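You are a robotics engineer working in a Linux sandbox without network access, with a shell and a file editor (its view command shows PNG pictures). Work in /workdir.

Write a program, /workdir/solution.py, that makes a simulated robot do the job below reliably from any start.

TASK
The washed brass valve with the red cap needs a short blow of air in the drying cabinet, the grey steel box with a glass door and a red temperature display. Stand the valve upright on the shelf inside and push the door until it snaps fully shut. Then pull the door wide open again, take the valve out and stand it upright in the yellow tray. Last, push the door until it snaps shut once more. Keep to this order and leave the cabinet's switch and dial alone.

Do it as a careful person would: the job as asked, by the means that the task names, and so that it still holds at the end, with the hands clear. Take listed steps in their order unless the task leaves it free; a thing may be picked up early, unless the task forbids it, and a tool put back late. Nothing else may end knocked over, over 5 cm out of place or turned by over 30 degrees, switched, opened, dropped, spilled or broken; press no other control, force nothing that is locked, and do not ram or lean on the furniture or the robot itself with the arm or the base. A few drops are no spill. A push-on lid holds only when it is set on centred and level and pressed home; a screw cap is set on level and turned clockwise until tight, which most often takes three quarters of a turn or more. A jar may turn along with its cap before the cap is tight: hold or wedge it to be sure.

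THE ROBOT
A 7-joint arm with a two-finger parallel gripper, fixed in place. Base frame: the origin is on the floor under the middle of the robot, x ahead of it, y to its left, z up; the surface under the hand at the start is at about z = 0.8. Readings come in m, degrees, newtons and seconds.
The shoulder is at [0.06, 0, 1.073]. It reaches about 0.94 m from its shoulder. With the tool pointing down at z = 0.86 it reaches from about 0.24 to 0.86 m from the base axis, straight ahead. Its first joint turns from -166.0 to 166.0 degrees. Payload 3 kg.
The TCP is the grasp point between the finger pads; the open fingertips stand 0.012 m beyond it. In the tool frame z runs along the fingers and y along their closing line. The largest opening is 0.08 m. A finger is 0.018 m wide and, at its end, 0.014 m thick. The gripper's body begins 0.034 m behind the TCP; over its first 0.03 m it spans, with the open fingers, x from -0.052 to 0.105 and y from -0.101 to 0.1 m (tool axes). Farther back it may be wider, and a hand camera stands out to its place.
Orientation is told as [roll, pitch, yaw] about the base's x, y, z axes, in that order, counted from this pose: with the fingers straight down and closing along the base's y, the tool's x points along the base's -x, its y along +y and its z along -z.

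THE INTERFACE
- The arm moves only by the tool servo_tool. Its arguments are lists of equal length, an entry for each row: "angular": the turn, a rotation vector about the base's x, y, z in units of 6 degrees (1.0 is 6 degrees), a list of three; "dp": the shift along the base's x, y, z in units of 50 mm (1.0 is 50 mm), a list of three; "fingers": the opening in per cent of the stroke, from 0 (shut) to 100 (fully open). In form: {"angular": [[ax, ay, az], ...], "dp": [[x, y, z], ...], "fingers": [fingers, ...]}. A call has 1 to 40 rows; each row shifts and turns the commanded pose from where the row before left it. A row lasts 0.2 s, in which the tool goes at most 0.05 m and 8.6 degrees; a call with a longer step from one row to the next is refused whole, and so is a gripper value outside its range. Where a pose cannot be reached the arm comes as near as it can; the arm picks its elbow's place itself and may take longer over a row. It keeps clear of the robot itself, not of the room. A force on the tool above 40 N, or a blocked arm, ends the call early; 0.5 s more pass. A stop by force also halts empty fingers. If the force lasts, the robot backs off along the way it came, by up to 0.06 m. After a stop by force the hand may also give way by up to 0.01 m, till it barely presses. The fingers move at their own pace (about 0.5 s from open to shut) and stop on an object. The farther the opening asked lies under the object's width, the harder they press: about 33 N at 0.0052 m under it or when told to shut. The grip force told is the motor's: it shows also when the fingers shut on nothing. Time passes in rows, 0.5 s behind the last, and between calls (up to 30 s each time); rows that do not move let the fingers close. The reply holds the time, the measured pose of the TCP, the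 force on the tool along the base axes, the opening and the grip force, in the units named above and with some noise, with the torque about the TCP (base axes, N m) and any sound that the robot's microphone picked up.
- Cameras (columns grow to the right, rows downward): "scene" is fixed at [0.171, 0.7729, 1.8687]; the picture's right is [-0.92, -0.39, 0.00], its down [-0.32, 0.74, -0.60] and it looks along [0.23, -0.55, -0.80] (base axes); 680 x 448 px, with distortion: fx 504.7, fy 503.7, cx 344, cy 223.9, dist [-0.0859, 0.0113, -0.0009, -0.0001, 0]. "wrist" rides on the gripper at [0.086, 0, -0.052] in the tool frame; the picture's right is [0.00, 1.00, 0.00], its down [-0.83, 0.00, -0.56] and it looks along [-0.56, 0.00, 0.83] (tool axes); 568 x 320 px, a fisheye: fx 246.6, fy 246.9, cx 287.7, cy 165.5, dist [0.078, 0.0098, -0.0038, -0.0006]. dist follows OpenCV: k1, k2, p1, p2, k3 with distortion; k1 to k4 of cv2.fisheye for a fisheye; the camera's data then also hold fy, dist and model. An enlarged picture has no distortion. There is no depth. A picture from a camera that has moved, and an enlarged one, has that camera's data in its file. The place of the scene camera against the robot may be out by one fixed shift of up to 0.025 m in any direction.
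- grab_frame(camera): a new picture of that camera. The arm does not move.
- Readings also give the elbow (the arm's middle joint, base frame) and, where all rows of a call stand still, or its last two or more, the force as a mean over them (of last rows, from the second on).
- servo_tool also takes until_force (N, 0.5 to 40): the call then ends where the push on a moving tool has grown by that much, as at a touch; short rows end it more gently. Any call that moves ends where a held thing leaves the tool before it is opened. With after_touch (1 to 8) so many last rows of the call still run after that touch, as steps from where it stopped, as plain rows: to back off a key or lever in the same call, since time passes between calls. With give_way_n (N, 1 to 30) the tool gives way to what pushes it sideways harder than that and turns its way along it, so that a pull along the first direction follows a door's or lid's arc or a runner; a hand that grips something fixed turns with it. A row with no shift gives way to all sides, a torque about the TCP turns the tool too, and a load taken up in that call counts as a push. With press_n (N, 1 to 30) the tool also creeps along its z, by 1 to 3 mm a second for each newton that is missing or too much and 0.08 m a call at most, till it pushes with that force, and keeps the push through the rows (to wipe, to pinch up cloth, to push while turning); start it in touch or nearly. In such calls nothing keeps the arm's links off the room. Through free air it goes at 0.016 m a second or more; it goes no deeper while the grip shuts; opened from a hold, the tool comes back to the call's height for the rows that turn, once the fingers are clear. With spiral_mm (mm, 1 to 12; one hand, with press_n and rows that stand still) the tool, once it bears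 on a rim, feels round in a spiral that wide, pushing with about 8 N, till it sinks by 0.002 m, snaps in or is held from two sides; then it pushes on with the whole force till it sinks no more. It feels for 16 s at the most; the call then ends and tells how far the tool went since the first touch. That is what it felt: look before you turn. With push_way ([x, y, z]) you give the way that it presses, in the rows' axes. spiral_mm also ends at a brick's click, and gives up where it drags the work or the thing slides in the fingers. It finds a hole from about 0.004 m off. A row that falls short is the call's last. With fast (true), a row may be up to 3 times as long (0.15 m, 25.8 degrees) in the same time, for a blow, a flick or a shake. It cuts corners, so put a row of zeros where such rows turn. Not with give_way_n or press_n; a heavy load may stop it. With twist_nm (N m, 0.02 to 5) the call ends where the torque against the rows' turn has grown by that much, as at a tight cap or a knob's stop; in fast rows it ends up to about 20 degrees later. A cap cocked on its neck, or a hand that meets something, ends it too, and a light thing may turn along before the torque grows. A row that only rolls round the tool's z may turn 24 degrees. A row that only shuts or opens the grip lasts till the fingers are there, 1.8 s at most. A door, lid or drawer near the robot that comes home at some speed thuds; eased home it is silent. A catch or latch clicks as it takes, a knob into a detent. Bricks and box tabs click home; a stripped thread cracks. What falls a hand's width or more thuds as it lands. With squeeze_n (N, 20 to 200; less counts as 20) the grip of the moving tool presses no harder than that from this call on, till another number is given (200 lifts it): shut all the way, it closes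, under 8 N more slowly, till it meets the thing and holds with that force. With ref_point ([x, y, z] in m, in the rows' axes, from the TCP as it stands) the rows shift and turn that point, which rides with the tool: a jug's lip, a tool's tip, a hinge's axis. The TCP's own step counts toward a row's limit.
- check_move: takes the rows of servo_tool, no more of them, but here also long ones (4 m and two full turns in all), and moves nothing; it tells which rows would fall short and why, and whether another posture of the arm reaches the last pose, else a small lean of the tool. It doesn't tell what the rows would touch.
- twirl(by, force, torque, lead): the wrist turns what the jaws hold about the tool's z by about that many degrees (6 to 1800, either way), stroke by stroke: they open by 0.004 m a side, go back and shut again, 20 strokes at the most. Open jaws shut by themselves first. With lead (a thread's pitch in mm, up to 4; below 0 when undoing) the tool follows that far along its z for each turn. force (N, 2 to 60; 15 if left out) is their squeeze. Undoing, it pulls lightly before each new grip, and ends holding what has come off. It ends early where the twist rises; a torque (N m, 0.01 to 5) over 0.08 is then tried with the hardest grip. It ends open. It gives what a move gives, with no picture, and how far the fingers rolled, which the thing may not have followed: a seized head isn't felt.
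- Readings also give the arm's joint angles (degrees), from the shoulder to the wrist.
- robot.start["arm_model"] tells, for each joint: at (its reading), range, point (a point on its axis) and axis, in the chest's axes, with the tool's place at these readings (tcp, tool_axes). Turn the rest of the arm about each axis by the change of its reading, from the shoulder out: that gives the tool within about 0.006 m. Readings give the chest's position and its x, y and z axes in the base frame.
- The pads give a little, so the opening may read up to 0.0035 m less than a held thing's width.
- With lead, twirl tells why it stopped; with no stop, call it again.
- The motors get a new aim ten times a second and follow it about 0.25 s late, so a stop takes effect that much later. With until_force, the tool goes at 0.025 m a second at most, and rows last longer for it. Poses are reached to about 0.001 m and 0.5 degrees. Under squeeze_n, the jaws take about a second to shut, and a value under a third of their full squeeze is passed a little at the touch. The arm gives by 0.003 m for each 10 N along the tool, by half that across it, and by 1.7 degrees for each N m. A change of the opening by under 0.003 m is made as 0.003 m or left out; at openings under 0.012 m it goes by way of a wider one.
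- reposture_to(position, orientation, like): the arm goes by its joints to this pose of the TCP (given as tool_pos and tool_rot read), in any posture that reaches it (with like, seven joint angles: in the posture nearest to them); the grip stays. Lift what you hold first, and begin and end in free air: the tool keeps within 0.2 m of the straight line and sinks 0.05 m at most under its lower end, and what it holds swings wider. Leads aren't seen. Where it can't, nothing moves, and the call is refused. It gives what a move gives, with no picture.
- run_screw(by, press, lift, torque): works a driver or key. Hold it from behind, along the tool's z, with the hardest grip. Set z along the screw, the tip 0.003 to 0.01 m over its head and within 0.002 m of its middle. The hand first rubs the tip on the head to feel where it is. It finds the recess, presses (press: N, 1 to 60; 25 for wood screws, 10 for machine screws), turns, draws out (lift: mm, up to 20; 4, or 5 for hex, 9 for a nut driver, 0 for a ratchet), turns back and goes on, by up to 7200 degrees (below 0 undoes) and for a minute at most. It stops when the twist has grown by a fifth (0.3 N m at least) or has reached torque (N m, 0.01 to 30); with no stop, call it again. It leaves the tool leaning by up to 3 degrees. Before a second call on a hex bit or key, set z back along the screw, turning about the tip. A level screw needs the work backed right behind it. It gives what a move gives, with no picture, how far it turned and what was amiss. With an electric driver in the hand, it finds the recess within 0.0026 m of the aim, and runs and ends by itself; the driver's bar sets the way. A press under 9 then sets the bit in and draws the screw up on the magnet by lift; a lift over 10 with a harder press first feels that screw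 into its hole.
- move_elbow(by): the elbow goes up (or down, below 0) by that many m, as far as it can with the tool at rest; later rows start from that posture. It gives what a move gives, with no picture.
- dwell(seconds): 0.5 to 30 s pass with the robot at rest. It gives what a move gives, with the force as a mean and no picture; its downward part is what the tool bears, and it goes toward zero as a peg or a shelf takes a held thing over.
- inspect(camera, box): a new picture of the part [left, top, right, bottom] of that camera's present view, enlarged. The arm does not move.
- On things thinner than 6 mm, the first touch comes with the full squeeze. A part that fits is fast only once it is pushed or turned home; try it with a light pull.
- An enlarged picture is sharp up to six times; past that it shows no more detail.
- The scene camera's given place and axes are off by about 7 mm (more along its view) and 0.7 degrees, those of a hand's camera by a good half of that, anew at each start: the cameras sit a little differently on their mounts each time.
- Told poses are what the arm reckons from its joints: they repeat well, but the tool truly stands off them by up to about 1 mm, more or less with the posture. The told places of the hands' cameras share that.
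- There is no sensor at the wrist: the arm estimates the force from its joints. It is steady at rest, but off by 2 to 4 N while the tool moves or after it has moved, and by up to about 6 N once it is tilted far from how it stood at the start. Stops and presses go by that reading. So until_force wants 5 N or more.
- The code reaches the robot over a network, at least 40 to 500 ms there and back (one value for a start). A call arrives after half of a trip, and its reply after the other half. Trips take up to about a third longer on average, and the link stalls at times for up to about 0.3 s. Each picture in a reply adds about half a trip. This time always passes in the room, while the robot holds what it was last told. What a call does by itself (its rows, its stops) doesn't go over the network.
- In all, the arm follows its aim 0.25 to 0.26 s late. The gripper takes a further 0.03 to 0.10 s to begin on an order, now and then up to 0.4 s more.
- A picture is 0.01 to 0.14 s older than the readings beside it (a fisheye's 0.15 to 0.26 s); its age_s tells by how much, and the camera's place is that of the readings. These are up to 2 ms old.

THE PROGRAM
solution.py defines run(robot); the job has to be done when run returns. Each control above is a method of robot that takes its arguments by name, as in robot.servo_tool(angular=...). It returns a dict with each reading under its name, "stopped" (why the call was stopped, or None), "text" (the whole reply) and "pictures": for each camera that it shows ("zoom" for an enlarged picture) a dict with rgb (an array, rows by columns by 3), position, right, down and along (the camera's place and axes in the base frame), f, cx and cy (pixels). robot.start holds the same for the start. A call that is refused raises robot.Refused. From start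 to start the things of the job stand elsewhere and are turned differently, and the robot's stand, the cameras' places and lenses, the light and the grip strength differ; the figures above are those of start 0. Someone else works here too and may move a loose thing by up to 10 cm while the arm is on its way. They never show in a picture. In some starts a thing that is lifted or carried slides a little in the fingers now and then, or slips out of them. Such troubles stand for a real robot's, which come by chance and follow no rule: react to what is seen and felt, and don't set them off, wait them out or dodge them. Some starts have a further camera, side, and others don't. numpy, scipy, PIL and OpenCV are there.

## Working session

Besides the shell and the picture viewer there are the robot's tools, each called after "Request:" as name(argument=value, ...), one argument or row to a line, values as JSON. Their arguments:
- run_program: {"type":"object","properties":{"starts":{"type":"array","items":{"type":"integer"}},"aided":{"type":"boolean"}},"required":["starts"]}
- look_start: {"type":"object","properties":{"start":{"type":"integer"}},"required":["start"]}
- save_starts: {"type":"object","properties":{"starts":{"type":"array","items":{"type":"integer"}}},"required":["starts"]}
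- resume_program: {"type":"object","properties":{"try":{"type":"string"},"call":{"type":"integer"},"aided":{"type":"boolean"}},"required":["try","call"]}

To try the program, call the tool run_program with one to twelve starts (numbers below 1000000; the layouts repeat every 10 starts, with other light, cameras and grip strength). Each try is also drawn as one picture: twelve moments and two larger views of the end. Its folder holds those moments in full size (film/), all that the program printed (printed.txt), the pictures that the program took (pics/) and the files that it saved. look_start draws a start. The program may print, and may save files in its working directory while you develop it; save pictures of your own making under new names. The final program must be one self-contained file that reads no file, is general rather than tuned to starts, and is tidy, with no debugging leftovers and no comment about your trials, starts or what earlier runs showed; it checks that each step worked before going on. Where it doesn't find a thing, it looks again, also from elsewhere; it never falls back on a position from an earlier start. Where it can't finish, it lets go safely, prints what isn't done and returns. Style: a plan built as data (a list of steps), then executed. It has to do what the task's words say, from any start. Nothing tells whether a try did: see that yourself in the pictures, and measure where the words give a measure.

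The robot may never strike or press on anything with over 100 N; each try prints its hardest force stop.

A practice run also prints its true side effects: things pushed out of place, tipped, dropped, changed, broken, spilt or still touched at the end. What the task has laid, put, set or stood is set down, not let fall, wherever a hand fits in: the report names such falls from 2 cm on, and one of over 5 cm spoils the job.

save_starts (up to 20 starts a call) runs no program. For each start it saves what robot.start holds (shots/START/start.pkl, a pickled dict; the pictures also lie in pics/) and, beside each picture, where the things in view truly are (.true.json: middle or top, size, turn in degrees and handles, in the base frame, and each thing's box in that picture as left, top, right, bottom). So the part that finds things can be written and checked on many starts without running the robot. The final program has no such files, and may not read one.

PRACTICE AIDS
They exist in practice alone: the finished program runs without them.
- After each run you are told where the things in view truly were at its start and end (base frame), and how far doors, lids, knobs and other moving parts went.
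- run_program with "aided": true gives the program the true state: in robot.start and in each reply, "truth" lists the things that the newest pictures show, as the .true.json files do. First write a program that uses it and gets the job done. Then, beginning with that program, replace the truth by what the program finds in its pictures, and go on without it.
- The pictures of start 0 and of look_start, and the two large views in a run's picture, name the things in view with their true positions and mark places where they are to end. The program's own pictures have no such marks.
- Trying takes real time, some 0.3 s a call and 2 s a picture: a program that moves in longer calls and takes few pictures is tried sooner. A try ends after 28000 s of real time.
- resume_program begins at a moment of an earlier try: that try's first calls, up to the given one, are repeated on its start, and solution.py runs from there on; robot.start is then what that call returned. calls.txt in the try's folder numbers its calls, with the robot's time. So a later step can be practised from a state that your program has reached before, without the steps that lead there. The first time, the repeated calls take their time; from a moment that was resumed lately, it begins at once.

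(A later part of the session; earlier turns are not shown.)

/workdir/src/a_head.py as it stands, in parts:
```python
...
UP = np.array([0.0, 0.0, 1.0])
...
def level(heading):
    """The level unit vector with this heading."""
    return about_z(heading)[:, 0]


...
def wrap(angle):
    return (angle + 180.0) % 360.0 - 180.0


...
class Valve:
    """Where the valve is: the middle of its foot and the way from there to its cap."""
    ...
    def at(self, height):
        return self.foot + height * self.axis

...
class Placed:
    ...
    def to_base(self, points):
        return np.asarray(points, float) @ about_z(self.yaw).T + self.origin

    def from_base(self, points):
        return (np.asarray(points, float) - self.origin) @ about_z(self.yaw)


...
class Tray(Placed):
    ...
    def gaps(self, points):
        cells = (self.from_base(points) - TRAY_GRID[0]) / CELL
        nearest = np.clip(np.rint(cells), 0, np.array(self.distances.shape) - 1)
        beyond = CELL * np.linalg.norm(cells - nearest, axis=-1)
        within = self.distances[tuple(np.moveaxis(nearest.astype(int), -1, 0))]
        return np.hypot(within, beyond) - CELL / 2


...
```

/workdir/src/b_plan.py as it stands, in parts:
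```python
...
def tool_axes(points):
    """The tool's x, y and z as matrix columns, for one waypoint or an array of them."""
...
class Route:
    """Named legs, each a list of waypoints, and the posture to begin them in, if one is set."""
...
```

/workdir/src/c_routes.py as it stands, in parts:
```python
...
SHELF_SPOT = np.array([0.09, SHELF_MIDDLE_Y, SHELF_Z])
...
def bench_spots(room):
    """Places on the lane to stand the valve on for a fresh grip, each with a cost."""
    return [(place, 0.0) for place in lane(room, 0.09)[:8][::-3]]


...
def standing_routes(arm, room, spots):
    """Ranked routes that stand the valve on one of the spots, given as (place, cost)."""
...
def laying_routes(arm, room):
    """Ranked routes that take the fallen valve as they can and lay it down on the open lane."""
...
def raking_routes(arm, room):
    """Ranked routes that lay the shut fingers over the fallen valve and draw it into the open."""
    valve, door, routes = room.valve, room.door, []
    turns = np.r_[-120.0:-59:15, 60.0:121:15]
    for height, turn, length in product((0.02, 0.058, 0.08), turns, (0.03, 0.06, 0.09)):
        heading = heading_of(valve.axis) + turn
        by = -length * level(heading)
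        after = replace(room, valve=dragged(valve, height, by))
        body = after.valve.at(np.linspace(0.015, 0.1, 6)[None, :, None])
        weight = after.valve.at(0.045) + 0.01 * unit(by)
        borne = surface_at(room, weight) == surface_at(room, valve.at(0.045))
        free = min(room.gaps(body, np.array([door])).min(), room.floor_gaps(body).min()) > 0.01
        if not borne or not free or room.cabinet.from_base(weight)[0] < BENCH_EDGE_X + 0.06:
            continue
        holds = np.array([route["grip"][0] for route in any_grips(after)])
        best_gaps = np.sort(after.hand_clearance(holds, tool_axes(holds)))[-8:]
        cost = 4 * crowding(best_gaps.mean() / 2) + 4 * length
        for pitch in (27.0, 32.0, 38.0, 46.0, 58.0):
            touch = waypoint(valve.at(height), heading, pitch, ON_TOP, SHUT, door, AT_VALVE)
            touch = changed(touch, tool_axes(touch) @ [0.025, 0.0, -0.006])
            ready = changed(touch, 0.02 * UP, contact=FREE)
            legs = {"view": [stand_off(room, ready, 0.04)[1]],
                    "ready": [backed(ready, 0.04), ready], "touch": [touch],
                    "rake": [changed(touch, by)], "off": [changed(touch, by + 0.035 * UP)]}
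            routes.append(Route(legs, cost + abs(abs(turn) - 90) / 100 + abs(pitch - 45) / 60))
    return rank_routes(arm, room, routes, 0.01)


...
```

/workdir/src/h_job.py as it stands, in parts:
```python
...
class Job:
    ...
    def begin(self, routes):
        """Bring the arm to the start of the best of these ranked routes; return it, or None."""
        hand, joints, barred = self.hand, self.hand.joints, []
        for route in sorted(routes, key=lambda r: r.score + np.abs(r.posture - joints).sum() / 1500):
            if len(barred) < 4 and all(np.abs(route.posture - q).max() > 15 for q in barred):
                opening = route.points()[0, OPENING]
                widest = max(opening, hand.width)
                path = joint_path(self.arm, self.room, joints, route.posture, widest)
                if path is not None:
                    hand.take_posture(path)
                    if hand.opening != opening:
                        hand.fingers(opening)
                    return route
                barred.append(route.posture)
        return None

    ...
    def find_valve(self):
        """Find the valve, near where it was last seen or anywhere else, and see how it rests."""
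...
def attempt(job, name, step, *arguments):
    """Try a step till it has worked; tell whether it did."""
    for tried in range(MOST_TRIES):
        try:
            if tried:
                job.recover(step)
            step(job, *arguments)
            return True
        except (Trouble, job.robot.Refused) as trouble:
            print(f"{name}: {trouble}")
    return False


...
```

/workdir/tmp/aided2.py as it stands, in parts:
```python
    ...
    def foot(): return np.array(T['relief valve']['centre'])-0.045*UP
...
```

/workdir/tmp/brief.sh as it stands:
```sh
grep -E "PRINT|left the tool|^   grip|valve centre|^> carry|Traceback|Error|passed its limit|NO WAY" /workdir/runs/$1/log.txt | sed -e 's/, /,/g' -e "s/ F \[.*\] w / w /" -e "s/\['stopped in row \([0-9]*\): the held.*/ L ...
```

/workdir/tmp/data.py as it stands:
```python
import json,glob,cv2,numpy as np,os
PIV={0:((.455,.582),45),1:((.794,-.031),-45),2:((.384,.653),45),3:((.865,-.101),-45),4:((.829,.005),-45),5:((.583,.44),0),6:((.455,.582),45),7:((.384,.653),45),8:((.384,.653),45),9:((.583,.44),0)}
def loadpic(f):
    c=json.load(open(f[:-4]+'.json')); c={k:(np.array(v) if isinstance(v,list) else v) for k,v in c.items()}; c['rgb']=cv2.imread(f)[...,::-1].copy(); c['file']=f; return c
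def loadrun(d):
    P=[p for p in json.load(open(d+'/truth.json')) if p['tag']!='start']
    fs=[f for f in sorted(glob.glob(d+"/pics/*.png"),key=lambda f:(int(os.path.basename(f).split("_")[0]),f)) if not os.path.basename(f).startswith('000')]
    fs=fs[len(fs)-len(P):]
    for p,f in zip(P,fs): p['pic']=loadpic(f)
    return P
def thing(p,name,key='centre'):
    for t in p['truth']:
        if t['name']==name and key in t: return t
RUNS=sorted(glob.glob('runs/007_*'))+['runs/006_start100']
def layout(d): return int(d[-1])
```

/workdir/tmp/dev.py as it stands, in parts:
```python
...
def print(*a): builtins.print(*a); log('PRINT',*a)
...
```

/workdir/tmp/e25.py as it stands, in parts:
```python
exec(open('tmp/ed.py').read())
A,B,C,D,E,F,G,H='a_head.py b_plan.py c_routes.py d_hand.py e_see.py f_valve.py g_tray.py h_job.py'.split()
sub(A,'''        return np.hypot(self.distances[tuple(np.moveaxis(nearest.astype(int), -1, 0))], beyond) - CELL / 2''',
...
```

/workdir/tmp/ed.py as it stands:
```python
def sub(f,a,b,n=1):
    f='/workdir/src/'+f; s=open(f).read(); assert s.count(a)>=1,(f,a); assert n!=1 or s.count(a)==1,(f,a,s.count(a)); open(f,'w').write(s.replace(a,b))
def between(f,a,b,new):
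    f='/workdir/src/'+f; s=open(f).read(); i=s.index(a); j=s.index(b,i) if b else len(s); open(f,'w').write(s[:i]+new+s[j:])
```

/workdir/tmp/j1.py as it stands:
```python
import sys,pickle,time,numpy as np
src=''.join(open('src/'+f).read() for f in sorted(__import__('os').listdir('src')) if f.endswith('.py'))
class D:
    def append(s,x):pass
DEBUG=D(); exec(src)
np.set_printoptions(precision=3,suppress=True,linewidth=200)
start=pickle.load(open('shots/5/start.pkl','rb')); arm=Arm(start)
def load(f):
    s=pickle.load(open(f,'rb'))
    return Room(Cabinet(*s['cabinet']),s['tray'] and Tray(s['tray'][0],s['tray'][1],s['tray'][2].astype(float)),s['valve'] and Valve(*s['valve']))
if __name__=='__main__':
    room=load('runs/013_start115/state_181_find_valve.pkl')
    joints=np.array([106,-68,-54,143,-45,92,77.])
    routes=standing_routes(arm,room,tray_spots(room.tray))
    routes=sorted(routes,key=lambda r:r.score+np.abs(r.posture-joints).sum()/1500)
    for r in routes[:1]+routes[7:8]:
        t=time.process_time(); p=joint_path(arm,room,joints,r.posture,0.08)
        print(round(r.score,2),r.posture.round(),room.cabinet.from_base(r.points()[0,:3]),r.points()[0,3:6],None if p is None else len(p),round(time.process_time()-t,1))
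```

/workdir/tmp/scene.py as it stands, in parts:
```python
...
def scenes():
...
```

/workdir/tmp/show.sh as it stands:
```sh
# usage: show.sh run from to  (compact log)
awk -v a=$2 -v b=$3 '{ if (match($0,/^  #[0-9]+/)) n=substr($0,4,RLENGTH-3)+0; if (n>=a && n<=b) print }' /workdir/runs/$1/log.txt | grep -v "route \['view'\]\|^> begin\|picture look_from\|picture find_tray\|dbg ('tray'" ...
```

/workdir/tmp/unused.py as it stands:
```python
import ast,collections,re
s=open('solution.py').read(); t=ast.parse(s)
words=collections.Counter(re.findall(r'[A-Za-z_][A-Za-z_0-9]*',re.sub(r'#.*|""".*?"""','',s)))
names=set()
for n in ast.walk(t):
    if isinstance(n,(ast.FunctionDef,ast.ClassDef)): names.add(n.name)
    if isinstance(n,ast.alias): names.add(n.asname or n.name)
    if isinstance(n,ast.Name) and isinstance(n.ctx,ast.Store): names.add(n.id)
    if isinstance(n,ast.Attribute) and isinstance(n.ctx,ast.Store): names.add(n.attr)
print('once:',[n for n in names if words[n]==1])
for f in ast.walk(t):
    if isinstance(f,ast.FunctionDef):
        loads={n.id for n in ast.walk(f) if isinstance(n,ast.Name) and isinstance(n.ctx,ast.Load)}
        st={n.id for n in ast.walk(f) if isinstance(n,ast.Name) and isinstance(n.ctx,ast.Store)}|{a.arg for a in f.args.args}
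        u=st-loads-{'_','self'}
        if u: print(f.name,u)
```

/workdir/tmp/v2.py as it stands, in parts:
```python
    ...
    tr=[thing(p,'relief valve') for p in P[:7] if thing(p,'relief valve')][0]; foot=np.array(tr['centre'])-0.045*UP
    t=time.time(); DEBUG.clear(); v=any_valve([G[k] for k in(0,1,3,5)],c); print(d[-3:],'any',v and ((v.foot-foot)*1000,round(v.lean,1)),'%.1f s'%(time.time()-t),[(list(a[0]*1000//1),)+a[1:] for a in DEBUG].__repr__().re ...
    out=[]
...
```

Request:
run_program(
  starts=[120,128,126,123,122,127],
  aided=true,
)

```text
start 120: the program ran to its end; ended at 535 s after 262 calls; force stops 0; side effects: none; picture: runs/014_start120/film.png
truly, at the start (base frame, m): relief valve middle [0.45, 0.294, 0.845], turned 5.0 degrees; drying shelf top [0.693, 0.566, 0.886], turned -45.0 degrees; dryer door middle [0.309, 0.472, 0.98], turned to 100.0 degrees (shut 0.0, open 110.0); stripped parts tray top [0.909, -0.004, 0.804], turned -22.0 degrees; setting cap middle [0.45, 0.294, 0.903], turned to 0.0 degrees (shut 0.0, open 180.0); dryer heat dial middle [0.759, 0.284, 1.01], turned to 0.0 degrees (shut 0.0, open 120.0)
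truly, at the end (base frame, m): relief valve middle [0.959, -0.014, 0.849], turned 30.0 degrees; dryer door middle [0.588, 0.458, 0.98], turned to -0.0 degrees (shut 0.0, open 110.0); stripped parts tray top [0.909, -0.004, 0.804], turned -22.0 degrees; setting cap middle [0.959, -0.014, 0.906], turned to 0.1 degrees (shut 0.0, open 180.0); used valve ball middle [0.788, -0.008, 0.826], turned 158.0 degrees; used valve ball middle [0.723, 0.018, 0.826], turned 158.0 degrees; used rack piston middle [0.83, 0.082, 0.837], turned 158.0 degrees; valve disc middle [0.89, -0.05, 0.812], turned 158.0 degrees; valve disc middle [0.92, 0.024, 0.812], turned 158.0 degrees; stripped parts tray middle [0.909, -0.004, 0.812], turned -22.0 degrees; used rack piston middle [0.761, 0.111, 0.837], turned 158.0 degrees; dryer heat dial middle [0.759, 0.284, 1.01], turned to 0.0 degrees (shut 0.0, open 120.0); shaft key middle [1.027, -0.084, 0.812], turned -22.0 degrees; shaft key middle [1.012, -0.121, 0.812], turned -22.0 degrees; fan switch middle [0.759, 0.284, 0.9], turned to 90.0 degrees (shut 0.0, open 90.0); coil button middle [1.075, 0.142, 0.853], slid to -0.0 (shut 0.0, open 0.004)
truly, parts that move: dryer door turns from 0 (shut) to 110 (open) degrees: 100 at the start, 0 to 100.4 on the way, -0 at the end; setting cap turns from 0 (shut) to 180 (open) degrees: 0 at the start, 0 to 2.2 on the way, 0.1 at the end; dryer heat dial turns from 0 (shut) to 120 (open) degrees: 0 at the start, 0 to 0 on the way, 0 at the end; fan switch turns from 0 (shut) to 90 (open) degrees: 90 at the start, 90 to 90 on the way, 90 at the end; coil button slides from 0 (shut) to 4 (open) mm: -0 at the start, -0 to -0 on the way, -0 at the end; bath start button slides from 0 (shut) to 4 (open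) mm: -0 at the start, -0 to -0 on the way, -0 at the end
Looking for the valve again: the valve is not in the fingers.
All steps are done.

start 128: the program ran to its end; ended at 311 s after 172 calls; force stops 0; side effects: none; picture: runs/014_start128/film.png
truly, at the start (base frame, m): relief valve middle [0.488, 0.379, 0.845], turned 102.0 degrees; dryer door middle [0.233, 0.551, 0.98], turned to 103.2 degrees (shut 0.0, open 110.0); stripped parts tray top [0.912, 0.003, 0.804], turned -56.0 degrees; shop rag middle [0.1, 0.741, 0.801], its own corners [[0.244, 0.756, 0.801], [0.096, 0.88, 0.806], [-0.032, 0.732, 0.801], [0.116, 0.607, 0.801]], 100% lying open; setting cap middle [0.488, 0.379, 0.903], turned to 0.0 degrees (shut 0.0, open 180.0); bath start button middle [0.248, 0.814, 0.86], slid to -0.0 (shut 0.0, open 0.004)
truly, at the end (base frame, m): relief valve middle [0.942, -0.055, 0.849], turned 104.0 degrees; dryer door middle [0.517, 0.528, 0.98], turned to -0.0 degrees (shut 0.0, open 110.0); stripped parts tray top [0.912, 0.003, 0.804], turned -56.0 degrees; setting cap middle [0.942, -0.055, 0.906], turned to 0.0 degrees (shut 0.0, open 180.0); valve disc middle [0.871, -0.025, 0.812], turned 124.0 degrees; used valve ball middle [0.809, 0.066, 0.826], turned 124.0 degrees; stripped parts tray middle [0.912, 0.003, 0.812], turned -56.0 degrees; valve disc middle [0.937, 0.02, 0.812], turned 124.0 degrees; used valve ball middle [0.769, 0.123, 0.826], turned 124.0 degrees; shaft key middle [0.933, -0.152, 0.812], turned -56.0 degrees; used rack piston middle [0.894, 0.118, 0.837], turned 124.0 degrees; shaft key middle [0.966, -0.13, 0.812], turned -56.0 degrees; used rack piston middle [0.852, 0.18, 0.837], turned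 124.0 degrees; coil button middle [1.004, 0.212, 0.853], slid to -0.0 (shut 0.0, open 0.004); dryer heat dial middle [0.688, 0.355, 1.01], turned to 0.0 degrees (shut 0.0, open 120.0); fan switch middle [0.688, 0.355, 0.9], turned to 90.0 degrees (shut 0.0, open 90.0)
truly, parts that move: dryer door turns from 0 (shut) to 110 (open) degrees: 103.2 at the start, -0 to 103.2 on the way, -0 at the end; setting cap turns from 0 (shut) to 180 (open) degrees: 0 at the start, 0 to 0 on the way, 0 at the end; bath start button slides from 0 (shut) to 4 (open) mm: -0 at the start, -0 to -0 on the way, -0 at the end; dryer heat dial turns from 0 (shut) to 120 (open) degrees: 0 at the start, 0 to 0 on the way, 0 at the end; fan switch turns from 0 (shut) to 90 (open) degrees: 90 at the start, 90 to 90 on the way, 90 at the end; coil button slides from 0 (shut) to 4 (open) mm: -0 at the start, -0 to -0 on the way, -0 at the end; plate switch turns from 0 (shut) to 90 (open) degrees: 0 at the start, 0 to 0 on the way, 0 at the end
All steps are done.

start 126: the program ran to its end; ended at 341 s after 176 calls; force stops 0; side effects: none; picture: runs/014_start126/film.png
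truly, at the start (base frame, m): relief valve middle [0.512, 0.226, 0.845], turned 24.0 degrees; drying shelf top [0.693, 0.566, 0.886], turned -45.0 degrees; dryer door middle [0.309, 0.472, 0.98], turned to 100.0 degrees (shut 0.0, open 110.0); stripped parts tray top [0.92, -0.074, 0.804], turned 137.0 degrees; setting cap middle [0.512, 0.226, 0.903], turned to 0.0 degrees (shut 0.0, open 180.0); dryer heat dial middle [0.759, 0.284, 1.01], turned to 0.0 degrees (shut 0.0, open 120.0); fan switch middle [0.759, 0.284, 0.9], turned to 90.0 degrees (shut 0.0, open 90.0)
truly, at the end (base frame, m): relief valve middle [0.783, 0.005, 0.849], turned -38.0 degrees; drying shelf top [0.693, 0.566, 0.886], turned -45.0 degrees; dryer door middle [0.588, 0.458, 0.98], turned to -0.0 degrees (shut 0.0, open 110.0); stripped parts tray top [0.92, -0.074, 0.804], turned 137.0 degrees; setting cap middle [0.783, 0.005, 0.906], turned to -0.0 degrees (shut 0.0, open 180.0); dryer heat dial middle [0.759, 0.284, 1.01], turned to 0.0 degrees (shut 0.0, open 120.0); shaft key middle [0.837, 0.043, 0.812], turned 137.0 degrees; shaft key middle [0.865, 0.072, 0.812], turned 137.0 degrees; fan switch middle [0.759, 0.284, 0.9], turned to 90.0 degrees (shut 0.0, open 90.0); valve disc middle [0.9, -0.096, 0.812], turned -43.0 degrees; stripped parts tray middle [0.92, -0.074, 0.812], turned 137.0 degrees; valve disc middle [0.954, -0.038, 0.812], turned -43.0 degrees; used rack piston middle [0.963, -0.182, 0.837], turned -43.0 degrees; used valve ball middle [1.035, -0.112, 0.826], turned -43.0 degrees
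truly, parts that move: dryer door turns from 0 (shut) to 110 (open) degrees: 100 at the start, -0 to 100.1 on the way, -0 at the end; setting cap turns from 0 (shut) to 180 (open) degrees: 0 at the start, 0 to 0 on the way, -0 at the end; dryer heat dial turns from 0 (shut) to 120 (open) degrees: 0 at the start, 0 to 0 on the way, 0 at the end; fan switch turns from 0 (shut) to 90 (open) degrees: 90 at the start, 90 to 90 on the way, 90 at the end; coil button slides from 0 (shut) to 4 (open) mm: -0 at the start, -0 to -0 on the way, -0 at the end; bath start button slides from 0 (shut) to 4 (open) mm: -0 at the start, -0 to -0 on the way, -0 at the end
All steps are done.

start 123: the program ran to its end; ended at 352 s after 169 calls; force stops 0; side effects: none; picture: runs/014_start123/film.png
truly, at the start (base frame, m): relief valve middle [0.523, -0.112, 0.845], turned -80.0 degrees; drying shelf top [0.848, -0.34, 0.886], turned -135.0 degrees; dryer door middle [0.755, 0.044, 0.98], turned to 100.0 degrees (shut 0.0, open 110.0); stripped parts tray top [0.284, -0.461, 0.804], turned 48.0 degrees
truly, at the end (base frame, m): relief valve middle [0.323, -0.352, 0.849], turned -127.0 degrees; drying shelf top [0.848, -0.34, 0.886], turned -135.0 degrees; dryer door middle [0.741, -0.235, 0.98], turned to -0.0 degrees (shut 0.0, open 110.0); stripped parts tray top [0.284, -0.461, 0.804], turned 48.0 degrees; setting cap middle [0.323, -0.352, 0.906], turned to 0.0 degrees (shut 0.0, open 180.0); dryer heat dial middle [0.567, -0.406, 1.01], turned to 0.0 degrees (shut 0.0, open 120.0); shaft key middle [0.4, -0.378, 0.812], turned 48.0 degrees; valve disc middle [0.262, -0.441, 0.812], turned -132.0 degrees; stripped parts tray middle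 [0.284, -0.461, 0.812], turned 48.0 degrees; shaft key middle [0.43, -0.404, 0.812], turned 48.0 degrees; valve disc middle [0.321, -0.495, 0.812], turned -132.0 degrees; fan switch middle [0.567, -0.406, 0.9], turned to 90.0 degrees (shut 0.0, open 90.0); used rack piston middle [0.177, -0.505, 0.837], turned -132.0 degrees; used valve ball middle [0.247, -0.576, 0.826], turned -132.0 degrees; used rack piston middle [0.126, -0.561, 0.837], turned -132.0 degrees; used valve ball middle [0.2, -0.628, 0.826], turned -132.0 degrees
truly, parts that move: dryer door turns from 0 (shut) to 110 (open) degrees: 100 at the start, -0 to 100 on the way, -0 at the end; dryer heat dial turns from 0 (shut) to 120 (open) degrees: 0 at the start, 0 to 0 on the way, 0 at the end; setting cap turns from 0 (shut) to 180 (open) degrees: 0 at the start, 0 to 0 on the way, 0 at the end; fan switch turns from 0 (shut) to 90 (open) degrees: 90 at the start, 90 to 90 on the way, 90 at the end; coil button slides from 0 (shut) to 4 (open) mm: -0 at the start, -0 to -0 on the way, -0 at the end; bath start button slides from 0 (shut) to 4 (open) mm: -0 at the start, -0 to -0 on the way, -0 at the end
All steps are done.

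start 122: the program ran to its end; ended at 294 s after 178 calls; force stops 0; side effects: none; picture: runs/014_start122/film.png
truly, at the start (base frame, m): relief valve middle [0.383, 0.363, 0.845], turned -142.0 degrees; drying shelf top [0.622, 0.636, 0.886], turned -45.0 degrees; dryer door middle [0.238, 0.543, 0.98], turned to 100.0 degrees (shut 0.0, open 110.0); stripped parts tray top [0.82, 0.033, 0.804], turned 150.0 degrees; setting cap middle [0.383, 0.363, 0.903], turned to 0.0 degrees (shut 0.0, open 180.0)
truly, at the end (base frame, m): relief valve middle [0.725, 0.042, 0.849], turned 170.0 degrees; drying shelf top [0.622, 0.636, 0.886], turned -45.0 degrees; dryer door middle [0.517, 0.528, 0.98], turned to -0.0 degrees (shut 0.0, open 110.0); stripped parts tray top [0.82, 0.033, 0.804], turned 150.0 degrees; setting cap middle [0.725, 0.042, 0.906], turned to 0.0 degrees (shut 0.0, open 180.0); shaft key middle [0.713, 0.129, 0.812], turned 150.0 degrees; shaft key middle [0.733, 0.163, 0.812], turned 150.0 degrees; valve disc middle [0.805, 0.007, 0.812], turned -30.0 degrees; dryer heat dial middle [0.688, 0.355, 1.01], turned to 0.0 degrees (shut 0.0, open 120.0); stripped parts tray middle [0.82, 0.033, 0.812], turned 150.0 degrees; valve disc middle [0.844, 0.077, 0.812], turned -30.0 degrees; fan switch middle [0.688, 0.355, 0.9], turned to 90.0 degrees (shut 0.0, open 90.0); used rack piston middle [0.886, -0.062, 0.837], turned -30.0 degrees; used valve ball middle [0.94, 0.022, 0.826], turned -30.0 degrees; used rack piston middle [0.951, -0.099, 0.837], turned -30.0 degrees; used valve ball middle [1.001, -0.013, 0.826], turned -30.0 degrees
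truly, parts that move: dryer door turns from 0 (shut) to 110 (open) degrees: 100 at the start, -0 to 100.4 on the way, -0 at the end; setting cap turns from 0 (shut) to 180 (open) degrees: 0 at the start, 0 to 0 on the way, 0 at the end; dryer heat dial turns from 0 (shut) to 120 (open) degrees: 0 at the start, 0 to 0 on the way, 0 at the end; fan switch turns from 0 (shut) to 90 (open) degrees: 90 at the start, 90 to 90 on the way, 90 at the end; bath start button slides from 0 (shut) to 4 (open) mm: -0 at the start, -0 to -0 on the way, -0 at the end; coil button slides from 0 (shut) to 4 (open) mm: -0 at the start, -0 to -0 on the way, -0 at the end
All steps are done.

start 127: the program ran to its end; ended at 311 s after 170 calls; force stops 0; side effects: none; picture: runs/014_start127/film.png
truly, at the start (base frame, m): relief valve middle [0.302, 0.497, 0.845], turned 129.0 degrees; drying shelf top [0.622, 0.636, 0.886], turned -45.0 degrees; dryer door middle [0.238, 0.543, 0.98], turned to 100.0 degrees (shut 0.0, open 110.0); stripped parts tray top [0.779, 0.094, 0.804], turned 141.0 degrees; dryer heat dial middle [0.688, 0.355, 1.01], turned to 0.0 degrees (shut 0.0, open 120.0)
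truly, at the end (base frame, m): relief valve middle [0.686, 0.117, 0.849], turned -15.0 degrees; drying shelf top [0.622, 0.636, 0.886], turned -45.0 degrees; dryer door middle [0.517, 0.528, 0.98], turned to -0.0 degrees (shut 0.0, open 110.0); stripped parts tray top [0.779, 0.094, 0.804], turned 141.0 degrees; setting cap middle [0.686, 0.117, 0.906], turned to 0.0 degrees (shut 0.0, open 180.0); dryer heat dial middle [0.688, 0.355, 1.01], turned to 0.0 degrees (shut 0.0, open 120.0); shaft key middle [0.688, 0.205, 0.812], turned 141.0 degrees; valve disc middle [0.76, 0.071, 0.812], turned -39.0 degrees; fan switch middle [0.688, 0.355, 0.9], turned to 90.0 degrees (shut 0.0, open 90.0); shaft key middle [0.713, 0.236, 0.812], turned 141.0 degrees; stripped parts tray middle [0.779, 0.094, 0.812], turned 141.0 degrees; valve disc middle [0.81, 0.133, 0.812], turned -39.0 degrees; used rack piston middle [0.829, -0.011, 0.837], turned -39.0 degrees; used valve ball middle [0.896, 0.064, 0.826], turned -39.0 degrees; used rack piston middle [0.888, -0.057, 0.837], turned -39.0 degrees; used valve ball middle [0.95, 0.021, 0.826], turned -39.0 degrees
truly, parts that move: dryer door turns from 0 (shut) to 110 (open) degrees: 100 at the start, 0 to 100 on the way, -0 at the end; dryer heat dial turns from 0 (shut) to 120 (open) degrees: 0 at the start, 0 to 0 on the way, 0 at the end; setting cap turns from 0 (shut) to 180 (open) degrees: 0 at the start, 0 to 0 on the way, 0 at the end; fan switch turns from 0 (shut) to 90 (open) degrees: 90 at the start, 90 to 90 on the way, 90 at the end; bath start button slides from 0 (shut) to 4 (open) mm: -0 at the start, -0 to -0 on the way, -0 at the end; coil button slides from 0 (shut) to 4 (open) mm: -0 at the start, -0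 to -0 on the way, -0 at the end
All steps are done.
```

View /workdir/runs/014_start120/film.png

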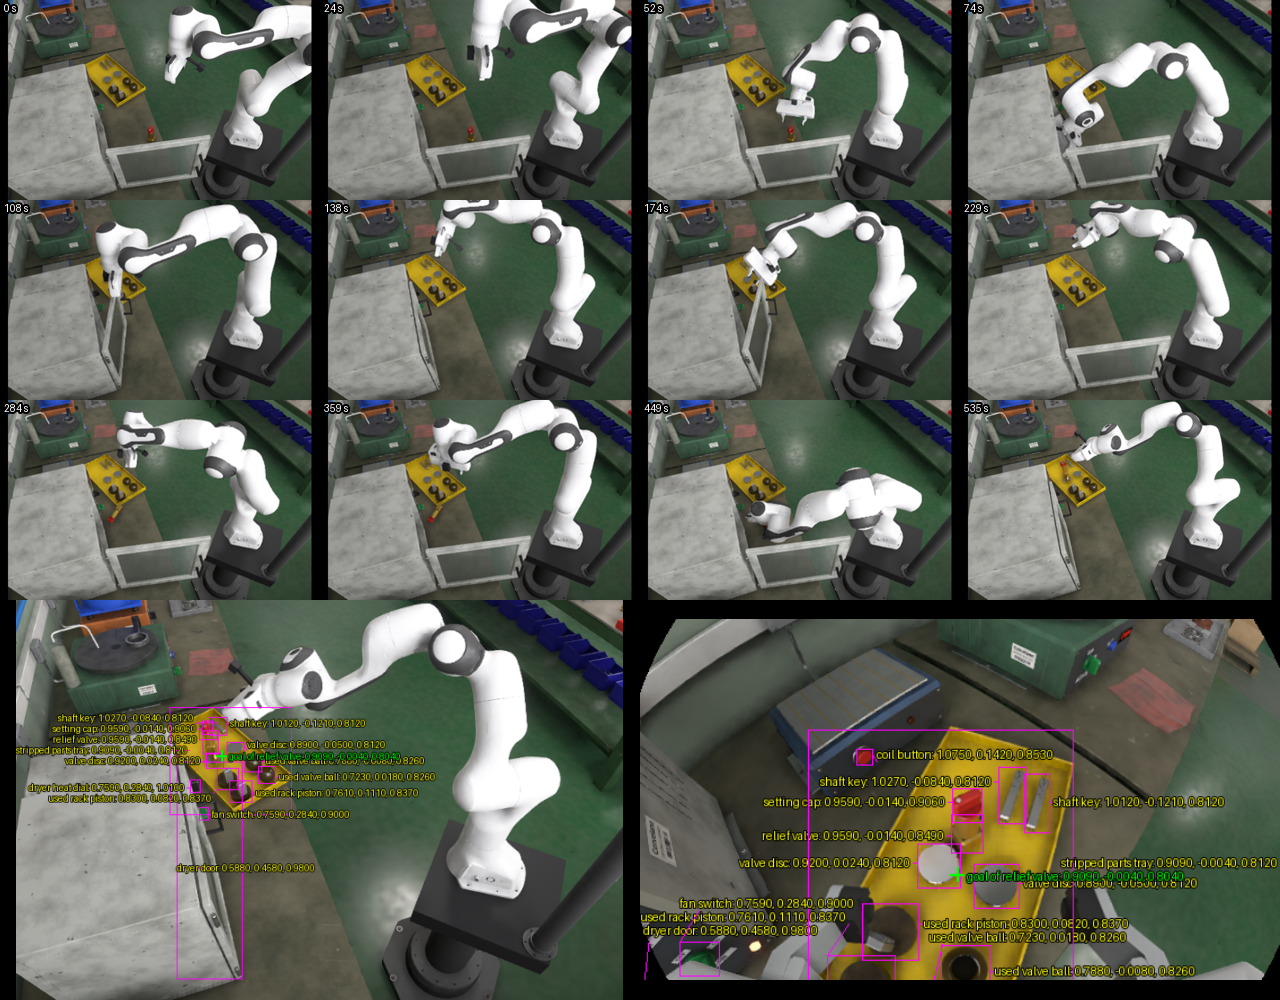

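```bash
cd /workdir; sh tmp/brief.sh 014_start120; for r in runs/013_* runs/014_*; do echo -n "$r: "; grep "^   hold\|^   route \['view', 'ready', 'grip'" $r/log.txt | sed -e "s/.*\] score \([0-9.]*\) gap \([0-9.-]*\) jr \([0-9]*\).*/g\2j\3/" -e 's/   hold \[ *\([-0-9.]*\) *\([0-9.]*\) *\] planned \[ *\([-0-9.]*\).*left lean/[\1 \2 p\3]/' | tr '\n' ' '; echo; done
```

```text
   valve lean 0 local [-0.2076 -0.1994  0.058 ] way -45
   grip [-0.2091 -0.2019  0.0718] h60 p15 slant 15 held 0.071 down [ 0.09  -0.18   0.157] h12 p15
   valve lean 0 local [ 0.0884 -0.1778  0.1432] way -45
   grip [ 0.0859 -0.1783  0.1579] h12 p33 slant 33 held 0.071 down [-0.1208 -0.6785  0.075 ] h12 p33
   valve lean 0 local [ 0.0966 -0.1775  0.1432] way -45
   grip [ 0.0939 -0.178   0.1575] h12 p25 slant 25 held 0.071 down [-0.1383 -0.8163  0.075 ] h0 p25
  #141 t 272.8 [0.7006,0.1199,0.9645] [-0.5,64.9,-134.9] w 0.0 23.4 [60,31,-60,124,122,59,52] V [0.708,0.227,0.819] tilt 92 cap [0.704,0.285,0.818]  LEFT row 8
PRINT Looking for the valve again: the valve is not in the fingers.
   valve lean 90 local [-0.0609 -0.4214  0.017 ] way 46
   grip RAKE [-0.0794 -0.4563  0.0404] h-44 p38 to [-0.1446 -0.3942  0.0404]
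   valve lean 90 local [-0.0613 -0.4219  0.017 ] way 48
   grip RAKE [-0.0553 -0.4274  0.0414] h-42 p32 to [-0.1217 -0.3666  0.0414]
   valve lean 90 local [-0.1312 -0.3606  0.017 ] way 49
   grip [-0.1222 -0.3496  0.0197] h69 p115 slant 25 held 0.071 down [-0.0739 -0.7889  0.075 ] h-12 p25
PRINT All steps are done.
runs/013_start112: g0.023j13 [25.283 0.0724 p25.] 0 g0.023j13 [26.7416 0.0711 p25.] 2 
runs/013_start114: g0.028j38 [15.0534 0.0721 p15.] 0 g0.025j24 [7.7323 0.0757 p15.] 0 
runs/013_start115: g0.028j21 [14.5875 0.0717 p15.] 0 g0.021j13 g0.017j27 [180. 0.045 p180.] 90 g0.011j9 [29.3961 0.0722 p25.] 0 
runs/013_start116: g0.027j11 g0.024j42 [-21.6124 0.0229 p-26.] 90 g0.023j11 g0.023j53 [180. 0.045 p180.] 90 g0.021j15 [18.9739 0.0709 p15.] 4 g0.027j12 [14.7228 0.0725 p15.] 0 g0.012j22 g0.024j51 [180. 0.045 p180.] 90 g0.019j14 [15.9815 0.0696 p15.] 1 
runs/013_start117: g0.012j11 [32.6539 0.0724 p33.] 0 g0.023j14 [25.3327 0.0722 p25.] 0 
runs/013_start121: g0.028j31 [15.2233 0.0718 p15.] 0 g0.023j16 [25.1667 0.0706 p25.] 0 
runs/014_start120: g0.027j12 [14.1275 0.0712 p15.] 1 g0.008j22 g0.015j12 g0.013j12 [25.7123 0.077 p25.] 1 
runs/014_start122: g0.023j13 [24.4277 0.0732 p25.] 1 g0.023j14 [26.239 0.0711 p25.] 1 
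runs/014_start123: g0.028j38 [14.0108 0.072 p15.] 1 g0.023j38 [26.0548 0.0712 p25.] 1 
runs/014_start126: g0.027j12 [12.9765 0.0717 p15.] 2 g0.012j22 [31.2195 0.0711 p33.] 2 
runs/014_start127: g0.012j11 [31.2338 0.0712 p33.] 2 g0.023j14 [25.6414 0.0715 p25.] 1 
runs/014_start128: g0.012j22 [33.0343 0.0726 p33.] 0 g0.012j22 [33.2915 0.0708 p33.] 0 
```

```bash
cd /workdir && grep -A9 "grip RAKE" runs/014_start120/log.txt | grep -v "dbg\|picture" | sed -e 's/, /,/g' -e 's/ w [0-9.]* [0-9.]* \[[-0-9,]*\]//' | cut -c1-175; grep -B1 -A3 "^> carry" runs/014_start120/log.txt | head -0; grep -n "PRINT\|tray no longer" runs/014_start120/log.txt; sh tmp/show.sh 014_start120 108 128 150 | grep -v "dbg ('cap\|dbg ('held" | head -50
```

```text
   grip RAKE [-0.0794 -0.4563  0.0404] h-44 p38 to [-0.1446 -0.3942  0.0404]
> rake
  #170 t 337.0 [0.72,0.2066,0.8598] [-0.1,52.3,-178.3] F [-2.4,1.3,2.0] V [0.711,0.227,0.817] tilt 91 cap [0.71,0.284,0.816] 
  #171 t 341.0 [0.7201,0.2064,0.8487] [-0.1,52.3,-178.3] F [-0.7,1.4,2.5] V [0.711,0.227,0.817] tilt 90 cap [0.71,0.284,0.816] ['stopped in row 16: the force on the tool chang
  #172 t 342.2 [0.7203,0.2065,0.8486] [-0.2,52.5,-178.3] F [-0.9,1.5,6.8] V [0.711,0.227,0.817] tilt 90 cap [0.71,0.284,0.817] 
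  #173 t 347.6 [0.6299,0.2043,0.8467] [-0.1,52.4,-178.3] F [0.6,1.6,1.6] V [0.711,0.227,0.817] tilt 91 cap [0.71,0.284,0.816] 
  #174 t 349.2 [0.6295,0.2042,0.8811] [-0.2,52.3,-178.3] F [-0.9,1.8,1.5] V [0.711,0.227,0.817] tilt 91 cap [0.71,0.284,0.816] 
> let_go
--
   grip RAKE [-0.0553 -0.4274  0.0414] h-42 p32 to [-0.1217 -0.3666  0.0414]
> rake
  #192 t 391.8 [0.7172,0.2431,0.8614] [0.1,58.0,-176.8] F [-1.3,1.2,2.4] V [0.711,0.227,0.817] tilt 91 cap [0.71,0.284,0.816] 
  #193 t 397.5 [0.7178,0.2428,0.84] [0.0,58.2,-177.0] F [0.4,2.9,5.7] V [0.711,0.227,0.817] tilt 90 cap [0.71,0.284,0.816] 
  #194 t 398.7 [0.7187,0.2426,0.8395] [-0.1,58.4,-177.1] F [0.2,2.5,8.9] V [0.711,0.227,0.817] tilt 90 cap [0.71,0.284,0.816] 
  #195 t 404.1 [0.6289,0.2374,0.8379] [0.2,58.3,-176.8] F [1.6,1.0,5.4] V [0.62,0.22,0.817] tilt 90 cap [0.616,0.278,0.816] 
  #196 t 405.7 [0.6274,0.238,0.8706] [0.1,58.0,-176.9] F [0.2,1.8,0.4] V [0.619,0.22,0.817] tilt 91 cap [0.615,0.278,0.816] 
> let_go
240:PRINT Looking for the valve again: the valve is not in the fingers.
462:PRINT All steps are done.
  #108 t 204.7 [0.5396,0.1922,1.334] [-3.8,-3.1,51.8] F[0.0,0.1,2.4] w 0.08 0.0 [26,-7,-3,89,-2,94,-29] V [0.647,0.527,0.931] tilt 0 cap None 
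  #109 t 206.8 [0.3915,0.2607,1.3082] [-0.1,-6.7,31.5] F[0.2,1.2,1.4] w 0.08 0.1 [59,-28,-14,112,-8,88,14] V [0.647,0.527,0.931] tilt 0 cap None 
  #111 t 209.7 [0.5489,0.175,1.3288] [0.4,-4.8,50.9] F[-1.3,1.7,1.3] w 0.08 0.1 [36,-6,-16,88,1,94,-31] V [0.647,0.527,0.931] tilt 0 cap None 
  #112 t 211.7 [0.6733,0.0133,1.3091] [0.0,-6.8,74.0] F[-1.7,0.8,0.9] w 0.08 0.2 [11,14,-15,65,11,99,-76] V [0.647,0.527,0.931] tilt 0 cap None 
> find_tray
  #114 t 214.8 [0.694,0.0053,1.2396] [2.1,-3.1,36.4] F[-2.8,1.7,1.2] w 0.08 0.0 [14,15,-18,75,8,90,-40] V [0.647,0.527,0.931] tilt 0 cap None 
  #115 t 216.7 [0.7036,-0.0018,1.1677] [0.0,-0.2,-0.3] F[-0.1,0.0,1.9] w 0.08 0.1 [13,16,-16,84,4,80,-2] V [0.647,0.527,0.931] tilt 0 cap None 
  #117 t 219.6 [0.7709,-0.0473,1.1321] [19.7,18.2,-55.5] F[1.1,1.5,1.0] w 0.08 0.1 [0,29,-14,73,34,80,40] V [0.647,0.527,0.931] tilt 0 cap None 
  #118 t 221.6 [0.8317,-0.1402,1.1202] [-0.2,53.8,-118.9] F[-1.1,3.8,0.7] w 0.08 0.0 [-14,42,-12,61,63,80,82] V [0.647,0.527,0.931] tilt 0 cap None 
> valve_routes tray
  #120 t 228.6 [0.8317,-0.0089,1.1145] [-18.9,63.8,-157.2] F[2.2,1.5,-0.5] w 0.08 0.1 [22,30,-38,92,95,57,84] V [0.647,0.527,0.931] tilt 0 cap None 
  #121 t 230.7 [0.7235,-0.0154,1.0699] [-56.4,53.1,136.6] F[0.6,1.0,1.2] w 0.08 0.0 [60,18,-66,122,130,36,84] V [0.647,0.527,0.931] tilt 0 cap None 
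  #122 t 233.0 [0.6727,0.2157,1.0292] [-29.8,59.5,-175.5] F[-0.6,2.9,-0.1] w 0.08 0.0 [80,21,-64,124,128,34,72] V [0.647,0.527,0.931] tilt 0 cap [0.64
  #123 t 234.7 [0.5443,0.4063,0.99] [0.1,57.0,-122.5] F[1.3,2.9,0.9] w 0.08 0.0 [100,23,-62,125,125,30,60] V [0.647,0.527,0.931] tilt 0 cap [0.647,0.5
   route carry score 2.44 gap 0.008 jr 22 [103.  26. -66. 126. 125.  33.  62.]
   grip [ 0.0859 -0.1783  0.1579] h12 p33 slant 33 held 0.071 down [-0.1208 -0.6785  0.075 ] h12 p33
> reach_valve
  #124 picture reach_valve/follow_valve V [0.647,0.527,0.931] tilt 0 cap [0.647,0.527,0.989] [100.4]
  #125 t 241.0 [0.6175,0.4824,0.9905] [-0.1,57.1,-122.8] F[0.6,2.2,-0.3] w 0.08 0.1 [88,40,-54,105,120,33,76] V [0.647,0.527,0.931] tilt 0 cap [0.647,
  #126 picture reach_valve/follow_valve V [0.647,0.527,0.931] tilt 0 cap [0.647,0.527,0.989] [100.4]
  #127 t 243.3 [0.5442,0.4076,0.9907] [-0.1,57.2,-122.7] F[0.8,4.5,0.5] w 0.08 0.1 [99,22,-61,125,125,30,59] V [0.647,0.527,0.931] tilt 0 cap [0.647,0
   valve centre [0.6462 0.5262 0.93  ] cap [0.6462 0.5262 0.988 ] lean 0 local [ 0.0966 -0.1775  0.1432] way -45
> valve_routes tray
  #128 t 249.0 [0.5451,0.4064,0.983] [0.0,65.1,-122.4] F[-1.3,4.8,1.2] w 0.08 0.1 [88,18,-50,127,138,35,42] V [0.647,0.527,0.931] tilt 0 cap [0.647,0.
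   route carry score 2.63 gap 0.015 jr 12 [ 91.  20. -53. 127. 138.  35.  43.]
   grip [ 0.0939 -0.178   0.1575] h12 p25 slant 25 held 0.071 down [-0.1383 -0.8163  0.075 ] h0 p25
> reach_valve
```

```bash
cd /workdir && cat > tmp/e26.py <<'EOF'
exec(open('tmp/ed.py').read())
C='c_routes.py'
sub(C,'''        for pitch in (27.0, 32.0, 38.0, 46.0, 58.0):
''','''        for pitch, short in product((27.0, 32.0, 38.0, 46.0, 58.0), (-0.004, 0.001, 0.006)):
''')
sub(C,'[0.025, 0.0, -0.006]','[0.025, 0.0, -short]')
sub(C,'''            routes.append(Route(legs, cost + abs(abs(turn) - 90) / 100 + abs(pitch - 45) / 60))''','''            awkward = abs(abs(turn) - 90) / 100 + abs(pitch - 45) / 60 + 70 * short
            routes.append(Route(legs, cost + awkward))''')
sub('h_job.py','''        hand, joints, barred = self.hand, self.hand.joints, []
        for route in sorted(routes, key=lambda r: r.score + np.abs(r.posture - joints).sum() / 1500):''','''        hand, joints, barred = self.hand, self.hand.joints, []
        routes = sorted(routes, key=lambda r: r.score + np.abs(r.posture - joints).sum() / 1500)
        for route in routes:''')
EOF
python tmp/e26.py; cat > tmp/j4.py <<'EOF'
exec(open('tmp/j1.py').read().split("if __name__")[0])
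import glob
for run in ('014_start120','012_start109'):
  for f in sorted(glob.glob(f'runs/{run}/state_*find_valve.pkl'))[:2]:
    room=load(f); t=time.process_time(); rs=raking_routes(arm,room); c=room.cabinet
    print(f[-30:],c.from_base(room.valve.at(0.058)),len(rs),round(time.process_time()-t,1))
    for r in rs[:2]:
        g=r['touch'][0]; d=g[:3]-room.valve.foot; h=d@room.valve.axis
        print('   ',round(r.score,2),round(r.gap,3),'height %.3f'%h,'past %.3f'%((g[:3]-room.valve.at(h))@tool_axes(g)[:,2]),'h%.0f p%.0f'%(wrap(g[3]-c.yaw),g[4]))
EOF
python tmp/j4.py; sh tmp/build.sh
```

```text
rt120/state_163_find_valve.pkl [-0.061 -0.421  0.017] 1722 4.3
    3.25 0.009 height 0.058 past 0.004 h-44 p32
    3.25 0.009 height 0.058 past 0.004 h-44 p32
rt120/state_185_find_valve.pkl [-0.061 -0.422  0.017] 1629 4.2
    3.3 0.009 height 0.058 past 0.004 h-42 p32
    3.3 0.009 height 0.058 past 0.004 h-42 p32
rt109/state_051_find_valve.pkl [-0.047 -0.41   0.017] 1502 4.0
    3.59 0.009 height 0.024 past 0.003 h-22 p27
    3.65 0.009 height 0.024 past 0.003 h-22 p27
rt109/state_070_find_valve.pkl [-0.064 -0.397  0.017] 1443 4.4
    2.9 0.011 height 0.020 past 0.004 h-5 p46
    2.96 0.011 height 0.020 past 0.004 h-5 p46
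2067 solution.py
```

```bash
cd /workdir && cat > tmp/rec2.py <<'EOF'
exec(open('tmp/scene.py').read())
part=int(sys.argv[1]); N=int(sys.argv[2]); rng=np.random.default_rng(part)
for k,room in scenes().items():
    if k%2!=part: continue
    c=room.cabinet; v0=room.valve.foot.copy(); out=[]
    for n in range(N):
        while True:
            f=v0+level(rng.uniform(0,360))*rng.uniform(0.05,0.1); f[2]=c.origin[2]; l=c.from_base(f)
            if -0.245<l[0]<-0.01 and room.gaps((f+0.05*UP)[None,None],np.array([100.]))[0,0]>0.025: break
        room.valve=Valve(f); t=time.time()
        for name,fam in (('direct',lambda:standing_routes(arm,room,[(c.to_base(SHELF_SPOT),0.)])),('bench',lambda:standing_routes(arm,room,bench_spots(room))),('lay',lambda:laying_routes(arm,room)),('NONE',lambda:[1])):
            r=fam()
            if r: break
        if name!='direct' or r[0].gap<0.007: out.append((name,l[:2].round(2).tolist(),name!='NONE' and round(r[0].gap,3)))
    print(k,c.from_base(v0)[:2],out,flush=True)
EOF
(timeout 560 python tmp/rec2.py 0 20 > tmp/r2a.txt 2>&1 &); timeout 560 python tmp/rec2.py 1 20 > tmp/r2b.txt 2>&1; sleep 15; cat tmp/r2a.txt tmp/r2b.txt | sed 's/np.float64//g' | cut -c1-400
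```

```text
0 [-0.21  -0.203] []
2 [-0.208 -0.207] []
4 [-0.167 -0.192] []
6 [-0.21  -0.293] []
8 [-0.126 -0.268] []
1 [-0.18  -0.233] []
3 [-0.236 -0.252] []
5 [-0.117 -0.331] []
7 [-0.171 -0.052] []
9 [-0.215 -0.135] []
```

```bash
cd /workdir && cat > tmp/e27.py <<'EOF'
exec(open('tmp/ed.py').read())
sub('h_job.py','''    """Try a step till it has worked; tell whether it did."""''','''    """Try a step till it has worked; tell whether it did. A fit to poor pictures may fail, too."""''')
sub('h_job.py','except (Trouble, job.robot.Refused) as trouble:','except (Trouble, job.robot.Refused, ValueError) as trouble:')
EOF
python tmp/e27.py; sh tmp/build.sh final; awk 'length>100{print NR": "length}' solution.py; python tmp/unused.py; grep -n "open(\|truth\|DEBUG\|pickle" solution.py; md5sum solution.py; cp solution.py tmp/final_v1.py
```

```text
1998 solution.py
once: ['run', '__getitem__']
9706f162a46be24dc94f860417f76d1d  solution.py
```

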